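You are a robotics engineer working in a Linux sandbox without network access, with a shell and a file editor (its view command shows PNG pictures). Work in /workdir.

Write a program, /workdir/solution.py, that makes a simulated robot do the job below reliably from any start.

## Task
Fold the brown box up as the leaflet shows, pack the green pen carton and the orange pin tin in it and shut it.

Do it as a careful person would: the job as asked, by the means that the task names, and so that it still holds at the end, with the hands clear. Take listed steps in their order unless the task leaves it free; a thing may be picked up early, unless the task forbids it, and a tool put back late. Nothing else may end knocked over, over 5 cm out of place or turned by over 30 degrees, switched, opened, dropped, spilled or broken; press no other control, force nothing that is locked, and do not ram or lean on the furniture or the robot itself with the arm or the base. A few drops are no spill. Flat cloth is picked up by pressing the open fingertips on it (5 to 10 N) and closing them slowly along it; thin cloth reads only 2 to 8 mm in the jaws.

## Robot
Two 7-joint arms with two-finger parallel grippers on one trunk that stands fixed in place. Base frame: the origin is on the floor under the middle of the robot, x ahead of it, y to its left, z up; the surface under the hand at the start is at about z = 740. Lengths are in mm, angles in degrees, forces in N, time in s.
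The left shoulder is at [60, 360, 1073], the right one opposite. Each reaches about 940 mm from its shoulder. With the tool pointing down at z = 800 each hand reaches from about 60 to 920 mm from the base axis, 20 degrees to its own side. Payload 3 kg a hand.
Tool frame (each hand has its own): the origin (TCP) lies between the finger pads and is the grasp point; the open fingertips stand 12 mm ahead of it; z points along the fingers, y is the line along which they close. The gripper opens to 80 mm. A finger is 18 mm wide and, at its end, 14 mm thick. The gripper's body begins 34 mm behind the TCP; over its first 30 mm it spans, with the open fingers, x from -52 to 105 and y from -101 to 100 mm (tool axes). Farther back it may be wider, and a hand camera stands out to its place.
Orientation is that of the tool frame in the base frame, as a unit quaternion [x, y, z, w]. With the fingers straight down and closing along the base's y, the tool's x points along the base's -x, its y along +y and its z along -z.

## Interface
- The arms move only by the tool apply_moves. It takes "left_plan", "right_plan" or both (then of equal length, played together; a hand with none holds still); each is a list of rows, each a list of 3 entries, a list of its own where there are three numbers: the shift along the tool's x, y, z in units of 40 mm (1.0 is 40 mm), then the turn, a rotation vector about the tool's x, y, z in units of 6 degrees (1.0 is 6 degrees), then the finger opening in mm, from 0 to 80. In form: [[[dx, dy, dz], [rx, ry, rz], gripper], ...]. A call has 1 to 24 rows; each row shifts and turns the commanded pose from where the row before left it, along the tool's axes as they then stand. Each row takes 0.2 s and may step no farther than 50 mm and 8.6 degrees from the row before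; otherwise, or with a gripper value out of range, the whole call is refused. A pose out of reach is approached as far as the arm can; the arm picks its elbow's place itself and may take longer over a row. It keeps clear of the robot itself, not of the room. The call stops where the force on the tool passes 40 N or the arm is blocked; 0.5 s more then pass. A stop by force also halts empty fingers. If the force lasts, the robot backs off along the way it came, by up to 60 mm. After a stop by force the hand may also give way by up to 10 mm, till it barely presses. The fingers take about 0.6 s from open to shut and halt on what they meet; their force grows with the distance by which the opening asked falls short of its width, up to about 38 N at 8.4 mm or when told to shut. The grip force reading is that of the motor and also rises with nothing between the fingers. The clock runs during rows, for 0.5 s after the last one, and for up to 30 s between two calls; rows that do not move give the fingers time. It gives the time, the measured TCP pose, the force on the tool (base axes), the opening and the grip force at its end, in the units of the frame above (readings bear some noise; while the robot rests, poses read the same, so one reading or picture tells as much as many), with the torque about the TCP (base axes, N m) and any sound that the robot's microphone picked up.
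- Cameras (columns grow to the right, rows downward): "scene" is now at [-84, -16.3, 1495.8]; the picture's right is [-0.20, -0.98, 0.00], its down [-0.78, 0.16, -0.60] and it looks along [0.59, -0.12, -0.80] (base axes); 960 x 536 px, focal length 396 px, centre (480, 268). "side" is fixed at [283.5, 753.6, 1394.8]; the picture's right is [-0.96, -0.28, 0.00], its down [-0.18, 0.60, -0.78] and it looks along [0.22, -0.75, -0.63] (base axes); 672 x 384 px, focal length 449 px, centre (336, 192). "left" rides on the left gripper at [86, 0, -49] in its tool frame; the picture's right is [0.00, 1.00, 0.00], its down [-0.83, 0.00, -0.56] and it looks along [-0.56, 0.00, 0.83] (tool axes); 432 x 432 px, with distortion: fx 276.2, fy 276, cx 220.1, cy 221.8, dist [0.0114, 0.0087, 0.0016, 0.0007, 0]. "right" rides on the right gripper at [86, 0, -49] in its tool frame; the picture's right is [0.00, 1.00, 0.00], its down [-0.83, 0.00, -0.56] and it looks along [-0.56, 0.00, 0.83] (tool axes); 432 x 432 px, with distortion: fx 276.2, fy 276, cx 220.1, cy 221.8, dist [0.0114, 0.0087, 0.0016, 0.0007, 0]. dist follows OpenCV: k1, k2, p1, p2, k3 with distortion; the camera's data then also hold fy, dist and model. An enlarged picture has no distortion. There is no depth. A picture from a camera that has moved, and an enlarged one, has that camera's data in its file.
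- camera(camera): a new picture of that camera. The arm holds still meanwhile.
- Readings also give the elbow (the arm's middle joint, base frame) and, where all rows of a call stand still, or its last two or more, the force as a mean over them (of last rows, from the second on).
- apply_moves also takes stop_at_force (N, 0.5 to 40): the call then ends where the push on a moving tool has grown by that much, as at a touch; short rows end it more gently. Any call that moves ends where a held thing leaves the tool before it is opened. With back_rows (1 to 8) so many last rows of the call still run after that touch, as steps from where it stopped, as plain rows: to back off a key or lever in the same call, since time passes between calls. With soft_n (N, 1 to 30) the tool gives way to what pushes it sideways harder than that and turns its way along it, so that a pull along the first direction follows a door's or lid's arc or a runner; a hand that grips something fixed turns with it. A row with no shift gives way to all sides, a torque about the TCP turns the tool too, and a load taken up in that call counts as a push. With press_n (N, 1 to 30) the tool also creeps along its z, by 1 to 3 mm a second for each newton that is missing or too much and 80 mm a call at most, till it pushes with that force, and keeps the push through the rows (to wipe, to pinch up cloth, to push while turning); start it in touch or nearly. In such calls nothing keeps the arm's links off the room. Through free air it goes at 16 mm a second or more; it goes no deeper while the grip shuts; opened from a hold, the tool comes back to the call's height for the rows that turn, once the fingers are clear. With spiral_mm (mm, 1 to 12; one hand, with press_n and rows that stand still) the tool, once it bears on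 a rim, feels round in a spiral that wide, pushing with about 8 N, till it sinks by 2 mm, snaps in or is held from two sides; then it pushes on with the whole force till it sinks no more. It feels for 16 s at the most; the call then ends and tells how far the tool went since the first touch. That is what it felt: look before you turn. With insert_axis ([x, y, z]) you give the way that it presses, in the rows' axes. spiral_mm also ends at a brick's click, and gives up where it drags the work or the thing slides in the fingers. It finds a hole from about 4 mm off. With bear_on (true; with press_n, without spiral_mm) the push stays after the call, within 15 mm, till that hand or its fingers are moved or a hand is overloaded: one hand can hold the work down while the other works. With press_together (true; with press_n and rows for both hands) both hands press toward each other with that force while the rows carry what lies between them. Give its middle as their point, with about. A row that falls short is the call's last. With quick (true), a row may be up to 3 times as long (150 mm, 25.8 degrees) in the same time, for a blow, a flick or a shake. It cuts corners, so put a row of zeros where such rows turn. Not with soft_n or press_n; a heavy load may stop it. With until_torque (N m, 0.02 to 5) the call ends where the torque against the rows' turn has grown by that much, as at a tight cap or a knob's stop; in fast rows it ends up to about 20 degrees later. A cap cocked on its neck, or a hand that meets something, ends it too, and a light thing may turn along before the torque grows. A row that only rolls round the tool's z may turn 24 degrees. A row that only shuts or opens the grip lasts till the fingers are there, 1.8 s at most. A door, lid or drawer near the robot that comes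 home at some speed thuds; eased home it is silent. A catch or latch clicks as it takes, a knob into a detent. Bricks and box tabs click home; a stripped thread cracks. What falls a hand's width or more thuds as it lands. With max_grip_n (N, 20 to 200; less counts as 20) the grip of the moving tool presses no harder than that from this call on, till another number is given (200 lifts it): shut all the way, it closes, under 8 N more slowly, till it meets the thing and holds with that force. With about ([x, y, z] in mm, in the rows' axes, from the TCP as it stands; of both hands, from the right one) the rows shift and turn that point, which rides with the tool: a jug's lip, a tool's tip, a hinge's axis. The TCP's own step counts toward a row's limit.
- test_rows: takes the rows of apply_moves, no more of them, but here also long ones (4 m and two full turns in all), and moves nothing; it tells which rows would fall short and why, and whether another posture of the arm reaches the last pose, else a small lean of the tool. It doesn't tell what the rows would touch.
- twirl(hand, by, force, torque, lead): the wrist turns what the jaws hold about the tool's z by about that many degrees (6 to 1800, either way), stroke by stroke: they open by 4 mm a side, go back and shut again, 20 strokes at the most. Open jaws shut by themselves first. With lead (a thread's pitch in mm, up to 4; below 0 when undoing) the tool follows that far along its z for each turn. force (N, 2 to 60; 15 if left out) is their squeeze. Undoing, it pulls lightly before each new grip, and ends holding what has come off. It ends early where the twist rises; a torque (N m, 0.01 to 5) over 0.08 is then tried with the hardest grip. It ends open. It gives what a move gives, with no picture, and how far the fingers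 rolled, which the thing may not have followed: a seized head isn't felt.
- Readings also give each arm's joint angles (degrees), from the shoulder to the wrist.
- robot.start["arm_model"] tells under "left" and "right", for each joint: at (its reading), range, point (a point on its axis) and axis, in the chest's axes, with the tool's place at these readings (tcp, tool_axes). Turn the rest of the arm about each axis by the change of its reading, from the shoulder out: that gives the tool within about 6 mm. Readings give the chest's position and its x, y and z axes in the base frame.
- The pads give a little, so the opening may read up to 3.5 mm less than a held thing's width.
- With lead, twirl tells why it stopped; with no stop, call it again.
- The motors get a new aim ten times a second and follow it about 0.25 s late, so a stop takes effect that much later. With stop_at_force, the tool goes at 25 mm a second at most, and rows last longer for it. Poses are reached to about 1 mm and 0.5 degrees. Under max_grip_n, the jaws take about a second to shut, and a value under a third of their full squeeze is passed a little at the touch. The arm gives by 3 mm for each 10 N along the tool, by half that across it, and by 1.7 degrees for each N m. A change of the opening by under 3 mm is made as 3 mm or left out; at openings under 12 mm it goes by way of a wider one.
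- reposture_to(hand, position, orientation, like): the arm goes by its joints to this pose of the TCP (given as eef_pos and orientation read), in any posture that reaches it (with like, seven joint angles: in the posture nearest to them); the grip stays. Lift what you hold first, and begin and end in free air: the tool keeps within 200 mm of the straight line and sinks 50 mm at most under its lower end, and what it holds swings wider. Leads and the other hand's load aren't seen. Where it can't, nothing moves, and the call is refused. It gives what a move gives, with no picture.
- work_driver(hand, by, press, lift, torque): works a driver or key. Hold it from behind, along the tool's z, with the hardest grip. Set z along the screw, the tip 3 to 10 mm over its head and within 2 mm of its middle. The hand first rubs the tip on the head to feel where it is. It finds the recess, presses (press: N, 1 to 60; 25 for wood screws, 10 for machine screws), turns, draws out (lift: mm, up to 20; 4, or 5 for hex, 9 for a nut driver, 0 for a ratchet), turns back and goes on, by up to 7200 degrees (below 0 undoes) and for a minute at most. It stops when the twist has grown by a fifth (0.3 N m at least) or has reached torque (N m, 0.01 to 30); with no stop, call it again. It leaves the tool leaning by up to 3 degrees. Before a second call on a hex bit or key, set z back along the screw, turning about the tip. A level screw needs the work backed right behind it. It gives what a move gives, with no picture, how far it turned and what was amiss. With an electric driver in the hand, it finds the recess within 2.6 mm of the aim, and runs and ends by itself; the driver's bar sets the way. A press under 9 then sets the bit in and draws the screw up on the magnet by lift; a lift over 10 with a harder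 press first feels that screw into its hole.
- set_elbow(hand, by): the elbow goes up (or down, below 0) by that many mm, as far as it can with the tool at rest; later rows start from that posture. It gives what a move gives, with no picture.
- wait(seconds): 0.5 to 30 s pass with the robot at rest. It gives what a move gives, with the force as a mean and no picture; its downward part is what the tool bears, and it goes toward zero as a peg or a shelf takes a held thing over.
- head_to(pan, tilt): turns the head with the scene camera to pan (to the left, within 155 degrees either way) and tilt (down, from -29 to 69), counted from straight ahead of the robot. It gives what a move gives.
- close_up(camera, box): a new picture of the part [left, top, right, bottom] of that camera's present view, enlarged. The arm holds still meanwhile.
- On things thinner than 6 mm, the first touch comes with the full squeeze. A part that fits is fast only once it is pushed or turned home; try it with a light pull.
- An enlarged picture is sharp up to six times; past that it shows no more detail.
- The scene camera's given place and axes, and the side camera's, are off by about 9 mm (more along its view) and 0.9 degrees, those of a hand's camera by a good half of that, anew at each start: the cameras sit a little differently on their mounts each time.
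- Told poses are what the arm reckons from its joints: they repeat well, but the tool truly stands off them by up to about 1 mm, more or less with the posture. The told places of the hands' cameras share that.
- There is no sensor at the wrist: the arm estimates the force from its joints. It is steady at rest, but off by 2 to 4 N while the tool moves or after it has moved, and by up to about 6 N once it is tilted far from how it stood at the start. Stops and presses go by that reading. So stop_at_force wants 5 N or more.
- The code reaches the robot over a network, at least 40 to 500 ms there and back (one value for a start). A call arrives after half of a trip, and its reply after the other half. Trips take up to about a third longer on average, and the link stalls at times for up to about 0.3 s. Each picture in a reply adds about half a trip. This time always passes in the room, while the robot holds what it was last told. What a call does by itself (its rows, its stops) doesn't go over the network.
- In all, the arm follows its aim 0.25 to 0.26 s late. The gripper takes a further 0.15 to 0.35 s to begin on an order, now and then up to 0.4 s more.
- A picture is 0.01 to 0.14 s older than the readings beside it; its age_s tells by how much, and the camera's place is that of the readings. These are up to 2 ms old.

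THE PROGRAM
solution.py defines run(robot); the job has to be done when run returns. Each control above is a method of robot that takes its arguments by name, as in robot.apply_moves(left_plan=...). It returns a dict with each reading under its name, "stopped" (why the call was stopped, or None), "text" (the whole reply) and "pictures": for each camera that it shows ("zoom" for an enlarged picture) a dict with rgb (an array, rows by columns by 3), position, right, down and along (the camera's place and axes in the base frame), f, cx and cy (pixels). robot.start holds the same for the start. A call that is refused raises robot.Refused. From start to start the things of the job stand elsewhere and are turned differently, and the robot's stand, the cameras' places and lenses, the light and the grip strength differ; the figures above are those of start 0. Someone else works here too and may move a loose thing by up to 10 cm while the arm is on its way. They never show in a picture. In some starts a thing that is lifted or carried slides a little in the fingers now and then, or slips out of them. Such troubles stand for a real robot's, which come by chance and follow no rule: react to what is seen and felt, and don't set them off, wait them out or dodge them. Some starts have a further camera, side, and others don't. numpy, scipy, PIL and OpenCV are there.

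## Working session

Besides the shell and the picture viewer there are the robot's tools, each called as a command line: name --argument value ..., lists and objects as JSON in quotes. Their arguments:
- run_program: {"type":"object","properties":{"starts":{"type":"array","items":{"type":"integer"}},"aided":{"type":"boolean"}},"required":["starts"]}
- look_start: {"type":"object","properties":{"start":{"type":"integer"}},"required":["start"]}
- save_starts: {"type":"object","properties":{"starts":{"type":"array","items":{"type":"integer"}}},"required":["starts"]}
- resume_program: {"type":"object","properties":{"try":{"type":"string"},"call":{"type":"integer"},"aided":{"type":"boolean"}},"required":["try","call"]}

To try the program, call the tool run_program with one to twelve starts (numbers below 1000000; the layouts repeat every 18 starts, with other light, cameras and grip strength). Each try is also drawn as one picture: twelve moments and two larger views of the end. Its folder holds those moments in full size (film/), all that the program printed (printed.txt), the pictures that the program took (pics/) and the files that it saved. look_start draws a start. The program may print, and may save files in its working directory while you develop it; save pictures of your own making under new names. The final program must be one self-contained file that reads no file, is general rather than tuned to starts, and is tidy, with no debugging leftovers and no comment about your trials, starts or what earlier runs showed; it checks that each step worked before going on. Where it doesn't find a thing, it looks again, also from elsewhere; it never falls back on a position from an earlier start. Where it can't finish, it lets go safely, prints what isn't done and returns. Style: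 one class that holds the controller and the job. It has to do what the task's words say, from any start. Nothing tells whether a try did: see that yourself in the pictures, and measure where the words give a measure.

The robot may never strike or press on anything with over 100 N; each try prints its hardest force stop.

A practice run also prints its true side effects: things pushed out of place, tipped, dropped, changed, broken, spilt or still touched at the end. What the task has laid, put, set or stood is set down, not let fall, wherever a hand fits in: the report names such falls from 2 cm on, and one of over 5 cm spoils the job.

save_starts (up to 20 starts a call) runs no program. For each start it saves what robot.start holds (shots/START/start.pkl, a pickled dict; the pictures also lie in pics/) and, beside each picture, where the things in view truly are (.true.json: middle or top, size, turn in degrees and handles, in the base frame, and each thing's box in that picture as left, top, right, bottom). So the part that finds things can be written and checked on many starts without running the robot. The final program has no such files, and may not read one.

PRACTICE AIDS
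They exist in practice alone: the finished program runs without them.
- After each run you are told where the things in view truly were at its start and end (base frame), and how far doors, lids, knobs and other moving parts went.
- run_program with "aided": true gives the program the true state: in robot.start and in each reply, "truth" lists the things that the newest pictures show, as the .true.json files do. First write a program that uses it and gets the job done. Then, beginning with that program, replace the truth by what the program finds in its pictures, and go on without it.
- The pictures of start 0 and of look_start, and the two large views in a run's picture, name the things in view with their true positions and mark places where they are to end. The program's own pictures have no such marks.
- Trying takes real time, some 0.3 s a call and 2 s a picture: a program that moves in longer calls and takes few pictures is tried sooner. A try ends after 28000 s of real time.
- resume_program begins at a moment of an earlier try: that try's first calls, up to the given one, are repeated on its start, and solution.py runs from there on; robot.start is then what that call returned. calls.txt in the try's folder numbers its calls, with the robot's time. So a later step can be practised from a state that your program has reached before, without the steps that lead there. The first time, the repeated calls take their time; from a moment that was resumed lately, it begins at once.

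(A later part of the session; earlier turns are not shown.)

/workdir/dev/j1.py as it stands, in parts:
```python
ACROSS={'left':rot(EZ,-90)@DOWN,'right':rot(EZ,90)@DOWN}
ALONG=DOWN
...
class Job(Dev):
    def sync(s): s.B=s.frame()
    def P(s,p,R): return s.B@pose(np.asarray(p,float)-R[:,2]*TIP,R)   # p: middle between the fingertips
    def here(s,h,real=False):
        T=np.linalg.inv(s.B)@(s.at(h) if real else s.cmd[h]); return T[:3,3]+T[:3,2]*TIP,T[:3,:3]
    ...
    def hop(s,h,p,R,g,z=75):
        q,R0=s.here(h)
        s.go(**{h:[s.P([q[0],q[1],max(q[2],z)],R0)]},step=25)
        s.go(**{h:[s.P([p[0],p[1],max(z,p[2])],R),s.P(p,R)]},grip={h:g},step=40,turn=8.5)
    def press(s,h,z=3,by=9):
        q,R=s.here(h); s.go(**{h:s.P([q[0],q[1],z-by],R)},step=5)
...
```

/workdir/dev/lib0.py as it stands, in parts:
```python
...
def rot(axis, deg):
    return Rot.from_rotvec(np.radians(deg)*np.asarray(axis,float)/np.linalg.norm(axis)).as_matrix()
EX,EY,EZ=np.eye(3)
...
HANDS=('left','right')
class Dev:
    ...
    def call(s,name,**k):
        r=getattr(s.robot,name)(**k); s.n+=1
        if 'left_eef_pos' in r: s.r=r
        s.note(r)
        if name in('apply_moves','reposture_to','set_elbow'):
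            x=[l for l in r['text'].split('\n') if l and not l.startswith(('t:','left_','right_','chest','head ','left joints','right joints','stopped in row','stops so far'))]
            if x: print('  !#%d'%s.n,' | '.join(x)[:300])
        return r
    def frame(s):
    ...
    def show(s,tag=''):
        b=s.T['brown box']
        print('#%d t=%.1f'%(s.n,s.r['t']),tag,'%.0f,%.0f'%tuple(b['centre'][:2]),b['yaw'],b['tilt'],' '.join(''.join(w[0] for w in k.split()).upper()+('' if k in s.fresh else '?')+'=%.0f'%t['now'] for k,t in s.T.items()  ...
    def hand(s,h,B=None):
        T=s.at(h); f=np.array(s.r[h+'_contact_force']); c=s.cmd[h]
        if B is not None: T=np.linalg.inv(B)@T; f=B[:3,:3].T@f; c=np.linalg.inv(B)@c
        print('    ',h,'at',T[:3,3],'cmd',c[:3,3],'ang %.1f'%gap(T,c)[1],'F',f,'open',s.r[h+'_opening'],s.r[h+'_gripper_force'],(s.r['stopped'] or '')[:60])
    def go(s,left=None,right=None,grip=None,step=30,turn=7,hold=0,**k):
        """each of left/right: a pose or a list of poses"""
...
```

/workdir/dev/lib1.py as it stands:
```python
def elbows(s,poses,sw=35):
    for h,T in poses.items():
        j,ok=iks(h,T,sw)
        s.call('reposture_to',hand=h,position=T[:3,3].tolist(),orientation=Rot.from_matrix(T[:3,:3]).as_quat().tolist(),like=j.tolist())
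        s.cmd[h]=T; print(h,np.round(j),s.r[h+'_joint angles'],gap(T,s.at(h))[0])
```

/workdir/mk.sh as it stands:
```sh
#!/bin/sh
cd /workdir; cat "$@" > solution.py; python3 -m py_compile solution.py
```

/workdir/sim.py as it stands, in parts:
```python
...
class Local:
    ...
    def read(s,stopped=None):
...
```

```bash
cd /workdir && head -40 runs/024_start5/printed.txt | cut -c1-260; cat dev/r2.py; cat runs/023_start5/printed.txt | cut -c1-200 | head -70; ls runs/024_start5 runs/024_start5/film; cat dev/e8.py
```

```text
left [-79.  35.  85. 141. -50.  48.  52.] [-78.1, 32.6, 84.1, 141.1, -47.7, 46.5, 50.4] 0.41182799231111955
right [-39.  35.  81. 138. -50.  49. -20.] [-38.9, 33.7, 81.0, 138.1, -48.0, 47.2, -20.6] 0.5612798033285777
   z 1.2 lag 5.0 over 8.0 [-12.   -4.6   4.6]
#9 t=20.3 lifted 497,136 9.0 0 
#10 t=21.9 free 497,136 9.0 0 
     right at [-16.  -55.   37.3] cmd [-15.7 -55.   38. ] ang 0.2 F [-1.   0.2  0. ] open 80.0 0.0 
#14 t=35.5 over 497,136 9.0 0 
#17 t=40.9 side 497,136 9.0 0 
   z 1.3 lag 1.5 over 26.0 [ 4.2 -0.5  3.6]
#27 t=58.1 lifted 470,134 7.0 0 
#28 t=60.1 free 470,134 7.0 0 
     right at [ 16.3 -54.7  38. ] cmd [ 15.7 -55.   38. ] ang 0.2 F [ 0.7 -0.2  0.5] open 80.0 0.0 
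#32 t=73.5 over 470,134 7.0 0 
#35 t=78.4 side 471,134 7.0 0 
#42 t=92.8 ear over 471,134 7.0 0 
#43 t=94.0 ear 471,134 7.0 0 
#47 t=104.5 ear over 471,134 7.0 0 
#48 t=105.8 ear 471,134 7.0 0 
   z 1.4 lag -0.4 over 26.0 [ 0.4 -4.8  3.6]
#60 t=129.3 lifted 468,159 7.0 0 
#61 t=131.5 free 468,159 7.0 0 
#65 t=141.5 stage 1 468,159 7.0 0 
#66 t=143.9 back 468,159 7.0 0 
#68 t=147.8 B -190 468,159 7.0 0 
#69 t=149.4 B -160 468,159 7.0 0 
#70 t=151.0 B -135 468,159 7.0 0 
#71 t=152.4 B -115 468,159 7.0 0 
#72 t=153.6 B -100 468,159 7.0 0 
#73 t=155.0 B -84 468,159 7.0 0 
#74 t=156.8 g 48 468,159 7.0 0 
     right at [-25.  -66.   58.5] cmd [-25.  -66.4  57.4] ang 0.4 F [-0.5  1.  -0.5] open 48.4 0.1 
#75 t=159.0 g 41 468,159 7.0 0 
     right at [-24.9 -66.8  47.5] cmd [-25.  -67.1  46.9] ang 0.2 F [-1.2  0.6  0.6] open 40.6 0.2 
#76 t=161.2 g 30 468,158 7.0 0 
     right at [-25.3 -70.2  38.5] cmd [-25.  -70.4  37.8] ang 0.3 F [ 0.4 -0.  -1.1] open 30.4 0.2 
#77 t=163.2 g 20 468,158 7.0 0 
     right at [-25.3 -73.9  30.5] cmd [-25.  -74.   29.3] ang 0.3 F [-1.1  0.4  0.4] open 20.5 0.2 
#78 t=165.0 g 0 468,158 7.0 0 
     right at [-25.  -78.6  28.2] cmd [-25.  -79.   27.3] ang 0.3 F [-0.8  0.3  0. ] open 0.0 20.5 
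#81 t=169.6 rolled 468,158 7.0 0 
def run(robot):
    s=Job(robot); s.sync(); h='right'
    elbows(s,dict(left=s.P([55,150,150],ALONG),right=s.P([-110,-150,150],ACROSS['right'])))
    s.hop('left',[55,80,11],ALONG,80); out=-EX; ax=np.cross(out,EZ)
    for name,R,g,lead in [('pad1.7',rot(ax,-1.7)@ACROSS[h],80,-40),('pad4',rot(ax,-4)@ACROSS[h],80,-40),('outer',ACROSS[h],0,14.5),('outer-2',rot(ax,-2)@ACROSS[h],0,14.5),('outer+2',rot(ax,2)@ACROSS[h],0,14.5),('xface',ALONG,0,8.75),('corner',rot(EZ,30)@DOWN,0,14.8)]:
        s.sync(); c=np.array([-146.7,0,0])+out*(5+lead)
        s.hop(h,c+8*EZ,R,g,z=30); s.go(**{h:s.P(c-5*EZ,R)},step=3,stop_at_force=5); z0=s.here(h,True)[0][2]; s.press('left')
        res=[]
        for dz in(.3,-.7,-2):
            for over in(5,9):
                s.sync(); c[2]=z0+dz; aim=c-out*(5+over)
                s.go(**{h:[s.P(c+4*EZ,R),s.P(c,R),s.P(aim,R)]},step=4)
                q=s.here(h,True)[0]; f=s.B[:3,:3].T@s.r[h+'_contact_force']
                s.go(**{h:[s.P(aim+EZ*z,R) for z in(1,2,3.5,5.5,8-dz)]})
                res.append('%+.1f/%d: lag%.1f z%+.1f F%.0f,%.0f ->%.1f'%(dz,over,(q-aim)@out,q[2]-z0,-f[0],f[2],s.T['left side']['now']))
                s.go(**{h:s.P(c+EZ*8,R)},step=8)
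        print(name,'z0 %.1f'%z0,' | '.join(res),'rest',s.T['left side']['now'])
left [-76.  35.  83. 139. -50.  48.  51.] [-76.2, 33.0, 82.2, 139.5, -47.5, 46.7, 49.5] 0.6099949189455635
right [-39.  35.  81. 138. -50.  49. -20.] [-38.8, 33.8, 81.0, 138.0, -48.1, 47.4, -20.6] 0.5775655382332999
pad1.7 z0 2.1 +0.3/5: lag3.4 z-0.2 F8,1 ->0.5 | +0.3/9: lag6.0 z-0.4 F14,2 ->6.8 | -0.7/5: lag4.6 z-0.3 F11,4 ->6.6 | -0.7/9: lag7.3 z-0.4 F17,6 ->6.7 | -2.0/5: lag4.4 z-0.4 F7,5 ->7.2 | -2.0/9: lag7.
pad4 z0 3.7 +0.3/5: lag2.6 z-0.2 F8,1 ->0.5 | +0.3/9: lag5.9 z-0.4 F14,1 ->6.6 | -0.7/5: lag4.8 z-0.5 F10,4 ->7.2 | -0.7/9: lag8.2 z-0.7 F19,3 ->7.2 | -2.0/5: lag5.0 z-0.6 F11,5 ->7.5 | -2.0/9: lag8.8
outer z0 -0.1 +0.3/5: lag2.5 z+0.5 F4,-1 ->7.4 | +0.3/9: lag5.0 z+0.5 F12,2 ->6.5 | -0.7/5: lag9.9 z+0.1 F-1,-0 ->1.3 | -0.7/9: lag1.5 z+0.0 F6,3 ->0.7 | -2.0/5: lag5.0 z+0.3 F-0,-0 ->1.3 | -2.0/9: la
outer-2 z0 0.6 +0.3/5: lag3.0 z-0.2 F6,0 ->7.7 | +0.3/9: lag5.2 z+0.4 F12,3 ->6.6 | -0.7/5: lag3.8 z-0.3 F10,4 ->6.8 | -0.7/9: lag5.9 z-0.1 F13,4 ->7.1 | -2.0/5: lag4.2 z-0.1 F9,6 ->7.9 | -2.0/9: lag7
outer+2 z0 0.6 +0.3/5: lag3.8 z-0.1 F7,0 ->6.5 | +0.3/9: lag5.6 z+0.3 F11,2 ->5.9 | -0.7/5: lag4.0 z-0.3 F8,4 ->7.2 | -0.7/9: lag7.4 z-0.2 F16,7 ->5.9 | -2.0/5: lag4.0 z-0.1 F8,6 ->7.4 | -2.0/9: lag7.
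xface z0 0.0 +0.3/5: lag3.9 z+0.0 F9,2 ->6.8 | +0.3/9: lag6.7 z+0.2 F17,5 ->5.4 | -0.7/5: lag5.1 z+0.3 F15,7 ->6.0 | -0.7/9: lag9.1 z+0.2 F1,0 ->1.3 | -2.0/5: lag0.5 z+0.2 F-2,1 ->0.4 | -2.0/9: lag5.9
corner z0 0.3 +0.3/5: lag3.1 z+0.0 F7,2 ->6.6 | +0.3/9: lag5.7 z-0.3 F16,3 ->6.7 | -0.7/5: lag6.3 z-0.2 F1,0 ->0.8 | -0.7/9: lag12.2 z-0.2 F0,-1 ->1.3 | -2.0/5: lag9.4 z-0.4 F0,0 ->0.7 | -2.0/9: lag10
runs/024_start5:
calls.txt
film
film.png
pics
printed.txt
solution.py

runs/024_start5/film:
00_0s.png
01_12s.png
02_35s.png
03_47s.png
04_58s.png
05_74s.png
06_92s.png
07_104s.png
08_117s.png
09_131s.png
10_157s.png
11_170s.png
def run(robot):
    s=Dev(robot); B=s.frame(); s.show()
    L=lambda p,R: B@pose(p,R)
    RL=rot(EX,-15)@rot(EZ,-90)@DOWN; R=rot(EZ,90)@DOWN
    Y=-50
    tip=np.array([0,-14.5,12.3]); ang=lambda:s.T['left side']['now']
    elbows(s,dict(left=L([45,110,200],RL),right=L([-170,Y-70,200],R)))
    s.go(left=L([45,35,100],RL),right=L([-170,Y,100],R),grip={'left':50,'right':0})
    s.go(left=L([45,31,24],RL),right=L(np.array([-153,Y,10])-R@tip,R))
    s.go(right=L(np.array([-152,Y,-3])-R@tip,R),step=3,stop_at_force=5)
    z0=(s.at('right')@np.append(tip,1))[2]-740; print('z0',z0)
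    s.go(right=L(np.array([-151,Y,z0+0.4])-R@tip,R),left=L([45,30,6],RL),step=3); s.hand('left',B)
    P=lambda a,d,pl=0,R=R,tip=tip:[B@T for T in sweep([-91.5,Y,1.5],-EX,EZ,55.2,R,tip,a,d,pl)]
    s.go(right=P([0],-z0-0.4,10),step=3); s.hand('right',B); s.hand('left',B); s.show()
    s.go(right=P([1.5,3,5,8,12,16,20,25,30,35,40],-z0-0.4,10),step=6); s.hand('right',B); s.show(24)
    s.go(right=[L(np.array([-155,Y,30])-R@tip,R),L(np.array([-155,Y,2])-R@tip,R)],step=8); s.show('free')
    if ang()<2: return
    B=s.frame()
    a0=int(ang())
    s.go(right=P(list(range(a0,91,8))+[90],lambda a:min(12,a0+a*.1),lambda a:2*(a<60)),step=8); s.show(90)
    s.go(right=P(list(range(90,30,-8)),12),step=8); s.show('free')
    for top in (120,150,165,175,182):
        a0=int(ang())-8
        s.go(right=P(list(range(a0,top,8))+[top],15),step=8); a=ang(); f=B[:3,:3].T@s.r['right_contact_force']
        s.go(right=P(list(range(top,top//2-15,-8)),15),step=8); print(top,a,f,end=''); s.show()
    a0=int(ang())-8
    for w in (3,6,20):
        s.go(right=P(list(range(a0,top,8))+[top],15),step=8); s.call('wait',seconds=w); a=ang()
        s.go(right=P(list(range(top,top//2-15,-8)),15),step=8); print(w,a,end=''); s.show()
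    s.call('wait',seconds=30); s.show()
```

View /workdir/start0/pics/000_scene.png

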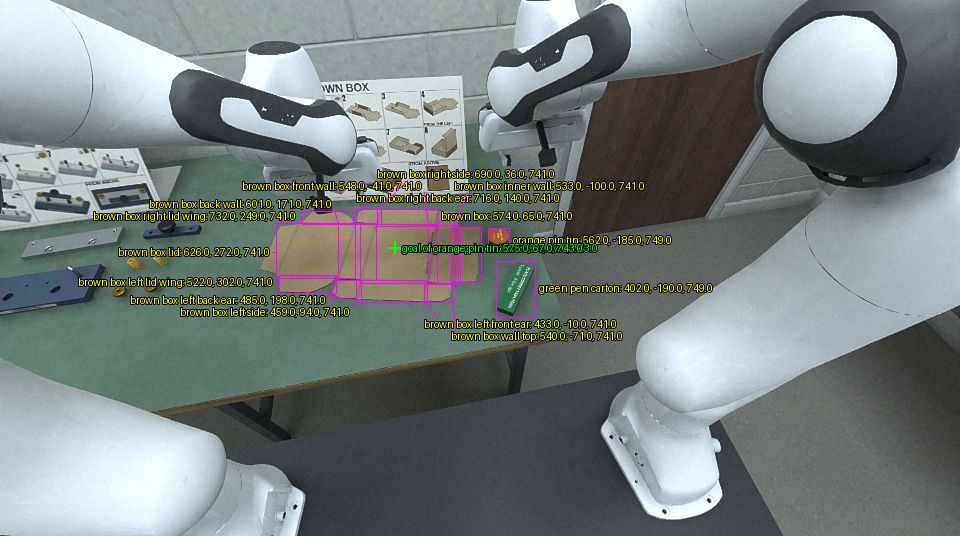

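```bash
cd /workdir && grep -n -i "stop" runs/024_start5/*.txt | head; python3 mont.py runs/024_start5 'film/0[1-4]*.png' 2 640 2>&1 | tail -1; cat mont.py; cat runs/023_start5/printed.txt
```

```text
ValueError: max() iterable argument is empty
import sys,glob
from PIL import Image
# mont.py [run] [glob] [cols] [width]
run=sys.argv[1] if len(sys.argv)>1 and sys.argv[1]!='-' else sorted(glob.glob('runs/*'))[-1].split('/')[-1]
pat=sys.argv[2] if len(sys.argv)>2 else 'pics/*.png'
cols=int(sys.argv[3]) if len(sys.argv)>3 else 3
w=int(sys.argv[4]) if len(sys.argv)>4 else 600
fs=[]
for p in pat.split(','): fs+=[f for f in sorted(glob.glob(f'runs/{run}*/{p}')) if '/000_' not in f]
ims=[Image.open(f).convert('RGB') for f in fs]
h=max(int(w*i.height/i.width) for i in ims); h=min(h,int(w*0.7)) if any(i.width>i.height for i in ims) else h
W=Image.new('RGB',(cols*w,h*((len(ims)+cols-1)//cols)))
for k,i in enumerate(ims):
    i.thumbnail((w,h)) if i.width>w or i.height>h else None
    W.paste(i,((k%cols)*w,(k//cols)*h))
W.save('m0.png'); print([f.split('/')[-1] for f in fs],W.size)
left [-76.  35.  83. 139. -50.  48.  51.] [-76.2, 33.0, 82.2, 139.5, -47.5, 46.7, 49.5] 0.6099949189455635
right [-39.  35.  81. 138. -50.  49. -20.] [-38.8, 33.8, 81.0, 138.0, -48.1, 47.4, -20.6] 0.5775655382332999
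pad1.7 z0 2.1 +0.3/5: lag3.4 z-0.2 F8,1 ->0.5 | +0.3/9: lag6.0 z-0.4 F14,2 ->6.8 | -0.7/5: lag4.6 z-0.3 F11,4 ->6.6 | -0.7/9: lag7.3 z-0.4 F17,6 ->6.7 | -2.0/5: lag4.4 z-0.4 F7,5 ->7.2 | -2.0/9: lag7.9 z-0.3 F18,7 ->6.9 rest 0.3
pad4 z0 3.7 +0.3/5: lag2.6 z-0.2 F8,1 ->0.5 | +0.3/9: lag5.9 z-0.4 F14,1 ->6.6 | -0.7/5: lag4.8 z-0.5 F10,4 ->7.2 | -0.7/9: lag8.2 z-0.7 F19,3 ->7.2 | -2.0/5: lag5.0 z-0.6 F11,5 ->7.5 | -2.0/9: lag8.8 z-0.9 F21,5 ->7.5 rest 0.2
outer z0 -0.1 +0.3/5: lag2.5 z+0.5 F4,-1 ->7.4 | +0.3/9: lag5.0 z+0.5 F12,2 ->6.5 | -0.7/5: lag9.9 z+0.1 F-1,-0 ->1.3 | -0.7/9: lag1.5 z+0.0 F6,3 ->0.7 | -2.0/5: lag5.0 z+0.3 F-0,-0 ->1.3 | -2.0/9: lag2.1 z+0.1 F7,7 ->1.3 rest 1.3
outer-2 z0 0.6 +0.3/5: lag3.0 z-0.2 F6,0 ->7.7 | +0.3/9: lag5.2 z+0.4 F12,3 ->6.6 | -0.7/5: lag3.8 z-0.3 F10,4 ->6.8 | -0.7/9: lag5.9 z-0.1 F13,4 ->7.1 | -2.0/5: lag4.2 z-0.1 F9,6 ->7.9 | -2.0/9: lag7.0 z-0.3 F17,8 ->7.0 rest 0.3
outer+2 z0 0.6 +0.3/5: lag3.8 z-0.1 F7,0 ->6.5 | +0.3/9: lag5.6 z+0.3 F11,2 ->5.9 | -0.7/5: lag4.0 z-0.3 F8,4 ->7.2 | -0.7/9: lag7.4 z-0.2 F16,7 ->5.9 | -2.0/5: lag4.0 z-0.1 F8,6 ->7.4 | -2.0/9: lag7.4 z-0.0 F16,10 ->6.1 rest 0.4
xface z0 0.0 +0.3/5: lag3.9 z+0.0 F9,2 ->6.8 | +0.3/9: lag6.7 z+0.2 F17,5 ->5.4 | -0.7/5: lag5.1 z+0.3 F15,7 ->6.0 | -0.7/9: lag9.1 z+0.2 F1,0 ->1.3 | -2.0/5: lag0.5 z+0.2 F-2,1 ->0.4 | -2.0/9: lag5.9 z+0.1 F0,-0 ->0.0 rest 0.0
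corner z0 0.3 +0.3/5: lag3.1 z+0.0 F7,2 ->6.6 | +0.3/9: lag5.7 z-0.3 F16,3 ->6.7 | -0.7/5: lag6.3 z-0.2 F1,0 ->0.8 | -0.7/9: lag12.2 z-0.2 F0,-1 ->1.3 | -2.0/5: lag9.4 z-0.4 F0,0 ->0.7 | -2.0/9: lag10.3 z-0.2 F-1,-0 ->1.3 rest 1.3
```

```bash
cd /workdir && cat sim.py
```

```text
"""Own rough model of the blank and two floating hands, for designing motions."""
import numpy as np, mujoco, cv2
from scipy.spatial.transform import Rotation as Rot
from scipy.spatial import ConvexHull
exec(open('/workdir/dev/lib0.py').read().split('class Dev')[0]); exec(open('/workdir/dev/kin.py').read())
def rect(x0,x1,y0,y1): return [(x0,y0),(x1,y0),(x1,y1),(x0,y1)]
PAN={'floor':(None,None,None,0,[rect(-91.5,91.5,-73,81.5),rect(-91.5,91.5,-81.5,-77.5),rect(-32.5,32.5,-77.5,-73),rect(69,91.5,-77.5,-73),rect(-91.5,-69,-77.5,-73)]),
 'front wall':('floor',(0,-81.5),(-1,0),186,[rect(-93,93,-136.6,-81.5)]),
 'wall top':('front wall',(0,-136.6),(-1,0),178,[rect(-89,89,-143.4,-136.6)]),
 'inner wall':('wall top',(0,-143.4),(-1,0),174,[rect(-87,87,-196.3,-143.4),rect(34,68,-199.3,-196.3),rect(-68,-34,-199.3,-196.3)]),
 'back wall':('floor',(0,81.5),(1,0),183,[rect(-91.5,91.5,81.5,136.6)]),
 'lid':('back wall',(0,136.6),(1,0),174,[rect(-87,87,136.6,289.7)]),
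 'lid flap':('lid',(0,289.7),(1,0),164,[[(-82,289.7),(82,289.7),(70.5,335.5),(-70.5,335.5)]])}
for n,g in(('left',-1),('right',1)):
    PAN[n+' side']=('floor',(g*91.5,0),(0,-g),157,[rect(g*91.5,g*146.7,-78.3,78.3)])
    for m,k in(('front',-1),('back',1)):
        PAN[f'{n} {m} ear']=(n+' side',(g*120,k*78.3),(k,0),50,[[(g*x,k*y) for x,y in[(94.5,78.3),(145,78.3),(145,117),(135,137),(94.5,137)]]])
    PAN[n+' lid wing']=('lid',(g*87,200),(0,-g),139,[[(g*x,y) for x,y in[(87,142),(100,145),(112,152),(123,164),(130,178),(134.5,193),(134.5,263),(87,281)]]])
def boxv(x0,x1,y0,y1,z0,z1): return [(x,y,z) for x in(x0,x1) for y in(y0,y1) for z in(z0,z1)]
HAND={'body':boxv(-21,21,-100,100,-34,-35)+boxv(-32,32,-101,101,-60,-100),'blk':boxv(-52,-30,-15,15,-44,-95),
 'cam':[(89,y,-41.5) for y in(-13,13)]+[(105,y,-61) for y in(-13,13)]+[(68,y,-56) for y in(-13,13)]+[(84,y,-76) for y in(-13,13)],
 'wrist':[(44*np.cos(a),44*np.sin(a),z) for a in np.arange(8)*np.pi/4 for z in(-100,-230)]}
FING={'tip':boxv(-8.75,8.75,0,14.5,-5,12.3),'shank':boxv(-8.75,8.75,1.5,14.5,-5,-5.1)+boxv(-10.5,10.5,4,26,-33,-34)}
class Refused(Exception): pass
class Local:
    Refused=Refused
    def __init__(s,x=500,y=80,yaw=0,mu=.5,muf=.9,mut=.5,k=1.2,angles=None,kin=True,goods=((402,-190,144),(562,-185,0)),latch=True):
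        s.meshes={}; s.kin=kin; s.latch=latch
        def geom(name,V,**a):
            V=np.array(V,float)/1000; s.meshes[name]=V
            lo,hi=V.min(0),V.max(0); at=' '.join(f'{k}="{v}"' for k,v in a.items())
            if len(V)==8 and all(np.all((np.abs(V[:,i]-lo[i])<1e-9)|(np.abs(V[:,i]-hi[i])<1e-9)) for i in range(3)):
                return f'<geom name="{name}" type="box" pos="{" ".join(map(str,(lo+hi)/2))}" size="{" ".join(map(str,(hi-lo)/2))}" {at}/>'
            assets.append(f'<mesh name="{name}" vertex="{" ".join(map(str,V.ravel()))}"/>'); return f'<geom name="{name}" type="mesh" mesh="{name}" {at}/>'
        assets=[]
        def body(n):
            par,pv,ax,L,polys=PAN[n]
            t=f'<body name="{n}"'+(f' pos="{x/1000} {y/1000} .7415" euler="0 0 {yaw}"><freejoint/>' if par is None else f'><joint name="{n}" pos="{pv[0]/1000} {pv[1]/1000} 0" axis="{ax[0]} {ax[1]} 0" range="-100 160" stiffness="{k*L/1000}" damping="{k*L/1000*.03}" armature="2e-5"/>')
            for i,p in enumerate(polys): t+=geom(f'{n}:{i}',[(a,b,z) for a,b in p for z in(-1.5,1.5)],density=165,friction=f'{mu} 0 0')
            return t+''.join(body(c) for c in PAN if PAN[c][0]==n)+'</body>'
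        w=body('floor'); act=''; eq=''
        s.cmd={'left':pose([533,156,980],DOWN),'right':pose([535,-237,1013],DOWN)}
        s.j={'left':np.array([16.2,1.2,7.1,131.6,-.1,47.1,23.7]),'right':np.array([9.1,-5.6,5.3,134.3,.7,51.3,14.])}
        for h in HANDS:
            w+=f'<body name="{h}" gravcomp="1" pos="{" ".join(map(str,s.cmd[h][:3,3]/1000))}" quat="0 0 1 0"><freejoint name="{h}"/><inertial pos="0 0 0" mass="3" diaginertia=".03 .03 .03"/>'
            for n,V in HAND.items(): w+=geom(f'{h}/{n}',V,friction=f'{muf} 0 0')
            for f,g in(('p',1),('m',-1)):
                w+=f'<body gravcomp="1"><joint name="{h}{f}" type="slide" axis="0 {g} 0" range="0 .04" damping="150" armature="1"/>'
                for n,V in FING.items(): w+=geom(f'{h}/{n}{f}',np.array(V)*[1,g,1],mass=.02,friction=f'{muf} 0 0',contype=2 if h=='left' else 4,conaffinity=5 if h=='left' else 3)
                w+='</body>'; act+=f'<position joint="{h}{f}" kp="9000" forcerange="-35 35"/>'
            w+='</body>'; eq+=f'<joint joint1="{h}p" joint2="{h}m" solref=".004 1"/>'
        for (n,V,m),(gx,gy,ga) in zip((('green pen carton',boxv(-70,70,-21,21,-9,9),.04),('orange pin tin',[(27*np.cos(a),27*np.sin(a),z) for a in np.arange(16)*np.pi/8 for z in(-9,9)],.04)),goods):
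            w+=f'<body name="{n}" pos="{gx/1000} {gy/1000} .749" euler="0 0 {ga}"><freejoint/>'+geom(n,V,mass=m,friction='.5 0 0')+'</body>'
        xml=f'<mujoco><option timestep=".001" integrator="implicitfast" cone="elliptic" impratio="10"/><default><geom solref=".004 1" solimp=".95 .99 .001"/></default><asset>{"".join(assets)}</asset><worldbody><geom name="table" type="plane" size="2 2 .1" pos="0 0 .74" friction="{mut} 0 0"/>{w}</worldbody><actuator>{act}</actuator><equality>{eq}</equality></mujoco>'
        s.m=m=mujoco.MjModel.from_xml_string(xml); s.d=d=mujoco.MjData(m)
        s.names=[n for n in PAN if n!='floor']; s.qa=np.array([m.joint(n).qposadr[0] for n in s.names]); s.slow=np.zeros(len(s.names))
        for n,a in (angles or {}).items(): d.qpos[m.joint(n).qposadr[0]]=m.qpos_spring[m.joint(n).qposadr[0]]=np.radians(a)
        s.grip={h:80. for h in HANDS}; s.aim=dict(s.cmd); s.F={h:np.zeros(3) for h in HANDS}
        for h in HANDS: d.qpos[m.joint(h+'p').qposadr[0]]=d.qpos[m.joint(h+'m').qposadr[0]]=.04
        s.hb={h:(m.body(h).id,m.joint(h).qposadr[0],m.joint(h).dofadr[0]) for h in HANDS}
        s.gb={n:m.geom(n).bodyid[0] for n in s.meshes}; s.hull={n:ConvexHull(V) for n,V in s.meshes.items()}
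        s.frames=[]; s.touch={}; s.minclear=(999,); s.warn=set(); s.clicked=False
        mujoco.mj_forward(m,d); s.run(.1); s.start=s.read()
    def at(s,h):
        q=s.d.qpos[s.hb[h][1]:][:7]; return pose(q[:3]*1000,Rot.from_quat(q[[4,5,6,3]]).as_matrix())
    def run(s,T,to=None,stop=None):
        m,d=s.m,s.d; n=int(round(T/.004)); A=dict(s.aim); to=to or {}
        W={h:Rot.from_matrix(A[h][:3,:3].T@to[h][:3,:3]).as_rotvec() if h in to else np.zeros(3) for h in HANDS}
        Q={h:Rot.from_matrix(A[h][:3,:3]).as_quat()[[3,0,1,2]] for h in HANDS}; e=np.zeros(3); f6=np.zeros(6)
        for i in range(n):
            u=(i+1)/n
            for k,h in enumerate(HANDS):
                b,qa,va=s.hb[h]; p=A[h][:3,3]+(to[h][:3,3]-A[h][:3,3])*u if h in to else A[h][:3,3]
                v=(to[h][:3,3]-A[h][:3,3])/1000/T if h in to else 0
                q=Q[h].copy(); mujoco.mju_quatIntegrate(q,W[h],u); mujoco.mju_subQuat(e,q,d.qpos[qa+3:qa+7])
                F=2600*(p/1000-d.qpos[qa:qa+3]); s.F[h]=-F
                d.qfrc_applied[va:va+3]=F+150*(v-d.qvel[va:va+3]); d.qfrc_applied[va+3:va+6]=34*e+1.8*(W[h]/T-d.qvel[va+3:va+6])
                d.ctrl[2*k:2*k+2]+=np.clip(s.grip[h]/2000-d.ctrl[2*k],-.0003,.0003) if d.time>0 else .04
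            mujoco.mj_step(m,d,4)
            a=np.degrees(d.qpos[s.qa]); r=np.degrees(m.qpos_spring[s.qa])
            for bound,tau in((6+.45*np.abs(a),.1),(3.7+.38*np.abs(a),3.)): r+=(np.clip(r,a-bound,a+bound)-r)*.004/tau
            m.qpos_spring[s.qa]=np.radians(r)
            if s.latch and not s.clicked and np.all(np.abs(a[:3]-90)<[5,12,12]) and abs(a[:3].sum()-270)<4:
                s.clicked=True; print('   [tabs home]')
            if s.clicked:
                m.qpos_spring[s.qa[:3]]=np.pi/2
                for nm in s.names[:3]: m.joint(nm).stiffness[0]=3; m.joint(nm).damping[0]=.05
            if i%10==0:
                for c in range(d.ncon):
                    g=sorted(m.geom(x).name for x in d.contact[c].geom); t=[x for x in g if '/' in x]
                    if t and(len(t)==2 or 'tip' not in t[0]):
                        mujoco.mj_contactForce(m,d,c,f6); key=' x '.join(x.split(':')[0] for x in g); s.touch[key]=max(s.touch.get(key,0),round(float(f6[0]),1))
            if any(np.linalg.norm(s.F[h]-(stop[1][h] if stop else 0))>(stop[0] if stop else 40) for h in to):
                for h in HANDS: s.aim[h]=s.cmd[h]=s.at(h)
                return True
        s.aim.update(to)
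    def read(s,stopped=None):
        d,m=s.d,s.m; r={'t':d.time,'stopped':stopped,'text':stopped or '','pictures':{}}
        for h in HANDS:
            T=s.at(h); r.update({h+'_eef_pos':T[:3,3].round(1).tolist(),h+'_orientation':Rot.from_matrix(T[:3,:3]).as_quat().tolist(),h+'_contact_force':s.F[h].round(1).tolist(),h+'_opening':round(2000*d.qpos[m.joint(h+'p').qposadr[0]],1),h+'_gripper_force':round(-d.actuator_force[0 if h=='left' else 2],1),h+'_joint angles':s.j[h].round(1).tolist()})
        r['truth']=[]
        for n,b in(('brown box','floor'),('green pen carton',)*2,('orange pin tin',)*2):
            R=d.body(b).xmat.reshape(3,3); r['truth'].append(dict(name=n,centre=(d.body(b).xpos*1000).round().tolist(),yaw=round(np.degrees(np.arctan2(R[1,0],R[0,0]))),tilt=round(np.degrees(np.arccos(min(1,R[2,2]))))))
        r['truth']+=[dict(name='brown box '+n,now=round(float(np.degrees(d.qpos[a])),1)) for n,a in zip(s.names,s.qa)]
        return r
    def track(s):
        if not s.kin: return
        for h in HANDS:
            s.j[h],ok=ik(h,s.cmd[h],s.j[h],8)
            if not ok: s.warn.add(h+' out of reach')
            mg=np.minimum(s.j[h]-LIM[:,0],LIM[:,1]-s.j[h])
            if mg.min()<4: s.warn.add(f'{h} joint {mg.argmin()+1} at limit')
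        s.minclear=min(s.minclear,clear(s.j['left'],s.j['right']))
    def apply_moves(s,left_plan=None,right_plan=None,stop_at_force=None,**k):
        P={h:p for h,p in(('left',left_plan),('right',right_plan)) if p}; stop=(stop_at_force,dict(s.F)) if stop_at_force else None
        for i in range(len(next(iter(P.values())))):
            T=.2
            for h,p in P.items():
                sh,tu,g=p[i]; sh=np.array(sh)*40; assert np.linalg.norm(sh)<=50 and np.linalg.norm(tu)*6<=(24 if abs(tu[0])+abs(tu[1])+np.abs(sh).sum()<1e-3 else 8.6) and 0<=g<=80
                s.cmd[h]=s.cmd[h]@pose(sh,Rot.from_rotvec(np.array(tu)*6,degrees=True).as_matrix()); s.grip[h]=g
                if stop: T=max(T,np.linalg.norm(sh)/25)
            s.track()
            if s.run(T,{h:s.cmd[h] for h in P},stop): s.run(.5); return s.read('stopped: force')
            if s.film and int(s.d.time/s.film)>len(s.frames)-s.f0: s.snap()
        s.run(.7); return s.read()
    film=0; f0=0
    def wait(s,seconds): s.run(seconds); return s.read()
    def reposture_to(s,hand,position,orientation,like=None):
        T=pose(position,Rot.from_quat(orientation).as_matrix()); s.cmd[hand]=T; s.run(2.5,{hand:T}); s.run(.5)
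        s.j[hand]=ik(hand,T,like if like is not None else s.j[hand])[0]; return s.read()
    def report(s):
        if s.touch or s.warn or s.minclear[0]<15: print('      touches',s.touch,s.warn or '','clear %.0f'%s.minclear[0],*s.minclear[1:])
        s.touch={}; s.warn=set(); s.minclear=(999,)
    def snap(s,tag=''):
        d=s.d; fl=d.body('floor'); R=fl.xmat.reshape(3,3); B=pose(fl.xpos*1000,rot(EZ,np.degrees(np.arctan2(R[1,0],R[0,0])))); tris=[]
        for n,V in s.meshes.items():
            if 'wrist' in n: continue
            b=s.gb[n]; Rb=d.xmat[b].reshape(3,3); Wd=(V@Rb.T*1000+d.xpos[b]*1000-B[:3,3])@B[:3,:3]; H=s.hull[n]
            col=(200,150,150) if n.startswith('left/') else (150,150,210) if n.startswith('right/') else (60,140,40) if 'green' in n else (30,120,240) if 'orange' in n else (60,170,210) if 'ear' in n or 'wing' in n else (100,150,190)
            N=H.equations[:,:3]@Rb.T@B[:3,:3]
            for t,nn in zip(H.simplices,N): tris.append((Wd[t],nn,col,'/' in n))
        s.frames.append((f'{d.time:.1f} {tag}',tris))
def draw(frames,file,views=((-125,35),),centre=(0,0,50),scale=.8,size=(330,250),cols=4):
    ims=[]
    for tag,tris in frames:
        for az,el in views:
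            e=np.array([np.cos(np.radians(az))*np.cos(np.radians(el)),np.sin(np.radians(az))*np.cos(np.radians(el)),np.sin(np.radians(el))]); r=np.cross(EZ,e); r/=np.linalg.norm(r); u=np.cross(e,r)
            im=np.full((size[1],size[0],3),255,np.uint8); zb=np.full(im.shape[:2],-1e9); yy,xx=np.mgrid[:size[1],:size[0]]; hand=np.zeros_like(im); hz=zb.copy()
            for V,n,col,ish in tris:
                if n@e<.01: continue
                V=V-centre; P=np.c_[V@r*scale+size[0]/2,size[1]/2-V@u*scale]; mk=np.zeros(zb.shape,np.uint8); cv2.fillConvexPoly(mk,(P*8).astype(np.int32),1,shift=3); mk=mk>0
                z=np.clip((n@V[0]-(n@r)*(xx[mk]-size[0]/2)/scale-(n@u)*(size[1]/2-yy[mk])/scale)/(n@e),(V@e).min(),(V@e).max())
                Z,I=(hz,hand) if ish else (zb,im); w=z>Z[mk]; Z[yy[mk][w],xx[mk][w]]=z[w]; I[yy[mk][w],xx[mk][w]]=np.array(col)*(.65+.35*n@np.array([-.35,-.55,.75]))
            f=hz>zb; im[f]=(im[f]*.35+hand[f]*.65); cv2.putText(im,tag,(3,12),0,.4,(0,0,0)); im[-1]=0; im[:,-1]=0; ims.append(im)
    ims+=[ims[0]*0]*(-len(ims)%cols)
    cv2.imwrite(file,np.vstack([np.hstack(ims[i:i+cols]) for i in range(0,len(ims),cols)]))
```

```bash
cd /workdir && python3 - <<'E'
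import re
t=open('dev/lib0.py').read()
t=t.replace("""            if x: print('  !#%d'%s.n,' | '.join(x)[:300])""","""            if x: print('  !#%d'%s.n,' | '.join(x)[:300])
            if r['stopped']: print('  STOP#%d'%s.n,r['stopped'][:90],[np.round(r[h+'_contact_force']).tolist() for h in HANDS])""")
open('dev/lib0.py','w').write(t)
E
cat > dev/r3.py <<'E'
def run(robot):
    s=Job(robot); s.sync(); h='right'
    v={497:0,}.get(0,0); import zlib
    x0=s.T['brown box']['centre']; print(x0)
    elbows(s,dict(left=s.P([55,150,150],ALONG),right=s.P([-110,-150,150],ACROSS['right'])))
    for k,name,g,tilt in[(-1,'left side',80,-2),(1,'right side',0,-2)]:
        s.sync(); s.hop('left',[-55*k,95,11],ALONG,80); s.press('left'); s.hand('left',s.B)
        out=k*EX; ax=np.cross(out,EZ); R=rot(ax,tilt)@ACROSS[h]; lead=-40 if g else 14.5
        c=np.array([k*146.7,0,2 if g else .5])+out*(5+lead)
        s.hop(h,c+8*EZ,R,g,z=40); aim=c-out*13; s.go(**{h:[s.P(c,R),s.P(aim,R)]},step=3)
        lag=(s.here(h,True)[0]-aim)@out; print('lag',lag); s.hand('left',s.B); r=55.2-lag; a0=0
        for a in(5,10,16,24,32,40):
            s.go(**{h:[s.P(aim+r*(out*(np.cos(t)-1)+EZ*np.sin(t)),R) for t in np.radians(np.linspace(a0,a,4)[1:])]}); a0=a
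            q=s.here(h,True)[0]; print(a,s.T[name]['now'],q-out*lead,s.B[:3,:3].T@s.r[h+'_contact_force'],s.here('left',True)[0])
        s.go(**{h:s.P([c[0],0,40],R)},step=8); s.show()
E
./mk.sh dev/lib0.py dev/kin.py dev/lib1.py dev/j1.py dev/r3.py
```

```text
(no output)
```

run_program --starts '[5]' --aided true

```text
start 5: the program ran to its end; ended at 54 s after 28 calls; force stops 8, the hardest at 59 N; side effects: none; picture: runs/025_start5/film.png
truly, at the start (base frame, mm): brown box middle [493.0, 136.0, 742.0], turned 8.0 degrees; green pen carton middle [496.0, -169.0, 749.0], turned 150.0 degrees; brown box inside top [493.0, 138.0, 743.0], turned 8.0 degrees; orange pin tin middle [679.0, -115.0, 749.0], turned -70.0 degrees; brown box inner wall middle [518.0, -33.0, 742.0], turned to 0.0 degrees (shut 90.0, open 0.0); brown box wall top middle [513.0, -3.0, 742.0], turned to -0.0 degrees (shut 90.0, open 0.0); brown box back wall middle [477.0, 244.0, 742.0], turned to -0.1 degrees (shut 90.0, open 0.0); brown box right back ear middle [595.0, 260.0, 742.0], turned to -0.0 degrees (shut 90.0, open 0.0); brown box right side middle [611.0, 154.0, 742.0], turned to -0.0 degrees (shut 90.0, open 0.0); brown box front wall middle [509.0, 28.0, 742.0], turned to 0.0 degrees (shut 90.0, open 0.0); brown box right front ear middle [626.0, 47.0, 742.0], turned to 0.0 degrees (shut 90.0, open 0.0); brown box lid middle [462.0, 347.0, 742.0], turned to 0.1 degrees (shut 90.0, open 0.0); brown box left front ear middle [391.0, 12.0, 742.0], turned to 0.0 degrees (shut 90.0, open 0.0); brown box right lid wing middle [568.0, 366.0, 742.0], turned to -0.0 degrees (shut 90.0, open 0.0); brown box left back ear middle [359.0, 225.0,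 742.0], turned to -0.0 degrees (shut 90.0, open 0.0); brown box left side middle [375.0, 119.0, 742.0], turned to -0.0 degrees (shut 90.0, open 0.0)
truly, at the end (base frame, mm): brown box middle [524.0, 148.0, 742.0], turned 12.0 degrees; green pen carton middle [496.0, -169.0, 749.0], turned 150.0 degrees; brown box inside top [524.0, 150.0, 743.0], turned 12.0 degrees; orange pin tin middle [679.0, -115.0, 749.0], turned -70.0 degrees; brown box back wall middle [502.0, 255.0, 741.0], turned to 0.0 degrees (shut 90.0, open 0.0); brown box right side middle [641.0, 173.0, 742.0], turned to 0.2 degrees (shut 90.0, open 0.0); brown box right back ear middle [619.0, 278.0, 742.0], turned to 0.2 degrees (shut 90.0, open 0.0); brown box right front ear middle [663.0, 67.0, 742.0], turned to 0.2 degrees (shut 90.0, open 0.0); brown box lid middle [481.0, 357.0, 741.0], turned to -0.0 degrees (shut 90.0, open 0.0); brown box right lid wing middle [586.0, 382.0, 742.0], turned to 0.3 degrees (shut 90.0, open 0.0); brown box left back ear middle [386.0, 229.0, 742.0], turned to 0.1 degrees (shut 90.0, open 0.0); box leaflet middle [835.0, 166.0, 873.0], turned -87.0 degrees; brown box front wall middle [547.0, 41.0, 742.0], turned to -0.0 degrees (shut 90.0, open 0.0); brown box left lid wing middle [374.0, 338.0, 742.0], turned to 0.2 degrees (shut 90.0, open 0.0); brown box wall top middle [553.0, 11.0, 741.0], turned to 0.0 degrees (shut 90.0, open 0.0); brown box left side middle [408.0, 124.0, 742.0], turned to 0.1 degrees (shut 90.0, open 0.0)
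truly, parts that move: brown box inner wall turns from 90 (shut) to 0 (open) degrees: 0 at the start, 0 to 0 on the way, 0 at the end; brown box wall top turns from 90 (shut) to 0 (open) degrees: -0 at the start, -0 to -0 on the way, 0 at the end; brown box back wall turns from 90 (shut) to 0 (open) degrees: -0.1 at the start, -0.1 to -0 on the way, 0 at the end; brown box right back ear turns from 90 (shut) to 0 (open) degrees: -0 at the start, -0 to 0.2 on the way, 0.2 at the end; brown box right side turns from 90 (shut) to 0 (open) degrees: -0 at the start, -0 to 0.2 on the way, 0.2 at the end; brown box front wall turns from 90 (shut) to 0 (open) degrees: 0 at the start, 0 to 0.1 on the way, -0 at the end; brown box right front ear turns from 90 (shut) to 0 (open) degrees: 0 at the start, 0 to 0.2 on the way, 0.2 at the end; brown box lid turns from 90 (shut) to 0 (open) degrees: 0.1 at the start, 0 to 0.1 on the way, -0 at the end
-20.] [-38.8, 33.7, 81.0, 138.1, -48.4, 47.2, -20.3] 0.2513501555699653
     left at [55.2 95.1 15.3] cmd [55.  95.   6.3] ang 0.1 F [-5.9  3.8 24.1] open 80.0 0.1 
lag 4.793630014324236
     left at [57.4 94.6 15.5] cmd [55.  95.   6.3] ang 0.3 F [ 1.1  3.1 23.5] open 80.0 0.1 
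5 3.3 [-142.8   -0.5    4.9] [-10.1  -4.1  -1.7] [57.8 94.7  3.2]
10 7.3 [-142.4   -0.3    8.7] [-10.   -5.4  -2.2] [57.9 94.7  3.2]
16 -0.0 [-136.8    0.1   16.2] [ 1.4 -1.  -1.8] [57.9 94.7  3.2]
24 -0.0 [-133.9   -0.1   22.2] [ 0.4 -0.5 -0.5] [57.9 94.7  3.2]
32 -0.0 [-131.1    0.2   29. ] [-0.  -0.1 -1.9] [57.9 94.7  3.2]
40 -0.0 [-126.9   -0.3   34.1] [-0.6 -1.2 -0.7] [57.9 94.7  3.2]
#15 t=26.6  496,136 9.0 0 
  STOP#17 stopped in row 3 (left hand): the force on the tool passed its limit at 40 N (the readings [[-1.0, 1.0, -1.0], [-0.0, -0.0, 0.0]]
     left at [ 0.5 94.8 15.5] cmd [-1.3 94.3  6.3] ang 0.6 F [ 0.4  4.9 28.6] open 80.0 0.0 
  STOP#20 stopped in row 3 (left hand): the force on the tool passed its limit at 43 N (the readings [[-1.0, 1.0, 3.0], [2.0, -2.0, 0.0]]
  STOP#21 stopped in row 16 (right hand): the force on the tool passed its limit at 42 N (the readin [[1.0, -0.0, -0.0], [0.0, -0.0, -2.0]]
lag -218.93305871247713
     left at [ 19.  101.6  16.9] cmd [ 19.  101.6  16.9] ang 0.0 F [ 1.3 -0.3 -0.5] open 80.0 0.0 stopped in row 16 (right hand): the force on the tool passed
  STOP#22 stopped in row 3 (right hand): the force on the tool passed its limit at 56 N (the reading [[-1.0, 1.0, -1.0], [1.0, -1.0, -2.0]]
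5 0.2 [-57.1  12.8  31. ] [ 0.6 -1.1 -2. ] [ 28.5 108.2   6.9]
  STOP#23 stopped in row 3 (left hand): the force on the tool passed its limit at 59 N (the readings [[17.0, 3.0, 4.0], [-11.0, 3.0, -3.0]]
10 0.2 [-16.9  19.9  31.7] [-10.    4.4  -3.1] [ 44.2 113.1   9.4]
  STOP#24 stopped in row 3 (right hand): the force on the tool passed its limit at 40 N (the reading [[1.0, -0.0, -0.0], [1.0, -1.0, -1.0]]
16 0.2 [-17.2  23.   36.4] [ 0.7 -1.5 -1. ] [ 49.5 117.2   9.6]
  STOP#25 stopped in row 3 (right hand): the force on the tool passed its limit at 40 N (the reading [[0.0, 1.0, 1.0], [-0.0, -1.0, -2.0]]
24 0.2 [ 4.7 22.9 45.6] [-0.5 -0.5 -1.8] [ 59.6 120.2  13.6]
  STOP#26 stopped in row 3 (right hand): the force on the tool passed its limit at 40 N (the reading [[0.0, -1.0, 0.0], [0.0, -0.0, -1.0]]
32 0.2 [17.4 21.  56.2] [-0.  -0.1 -0.7] [ 63.1 122.4  14.8]
40 0.2 [ 75.    0.8 176.8] [ 0.6 -0.1 -2. ] [ 63.3 122.7  14.4]
#28 t=53.7  524,148 12.0 0
```

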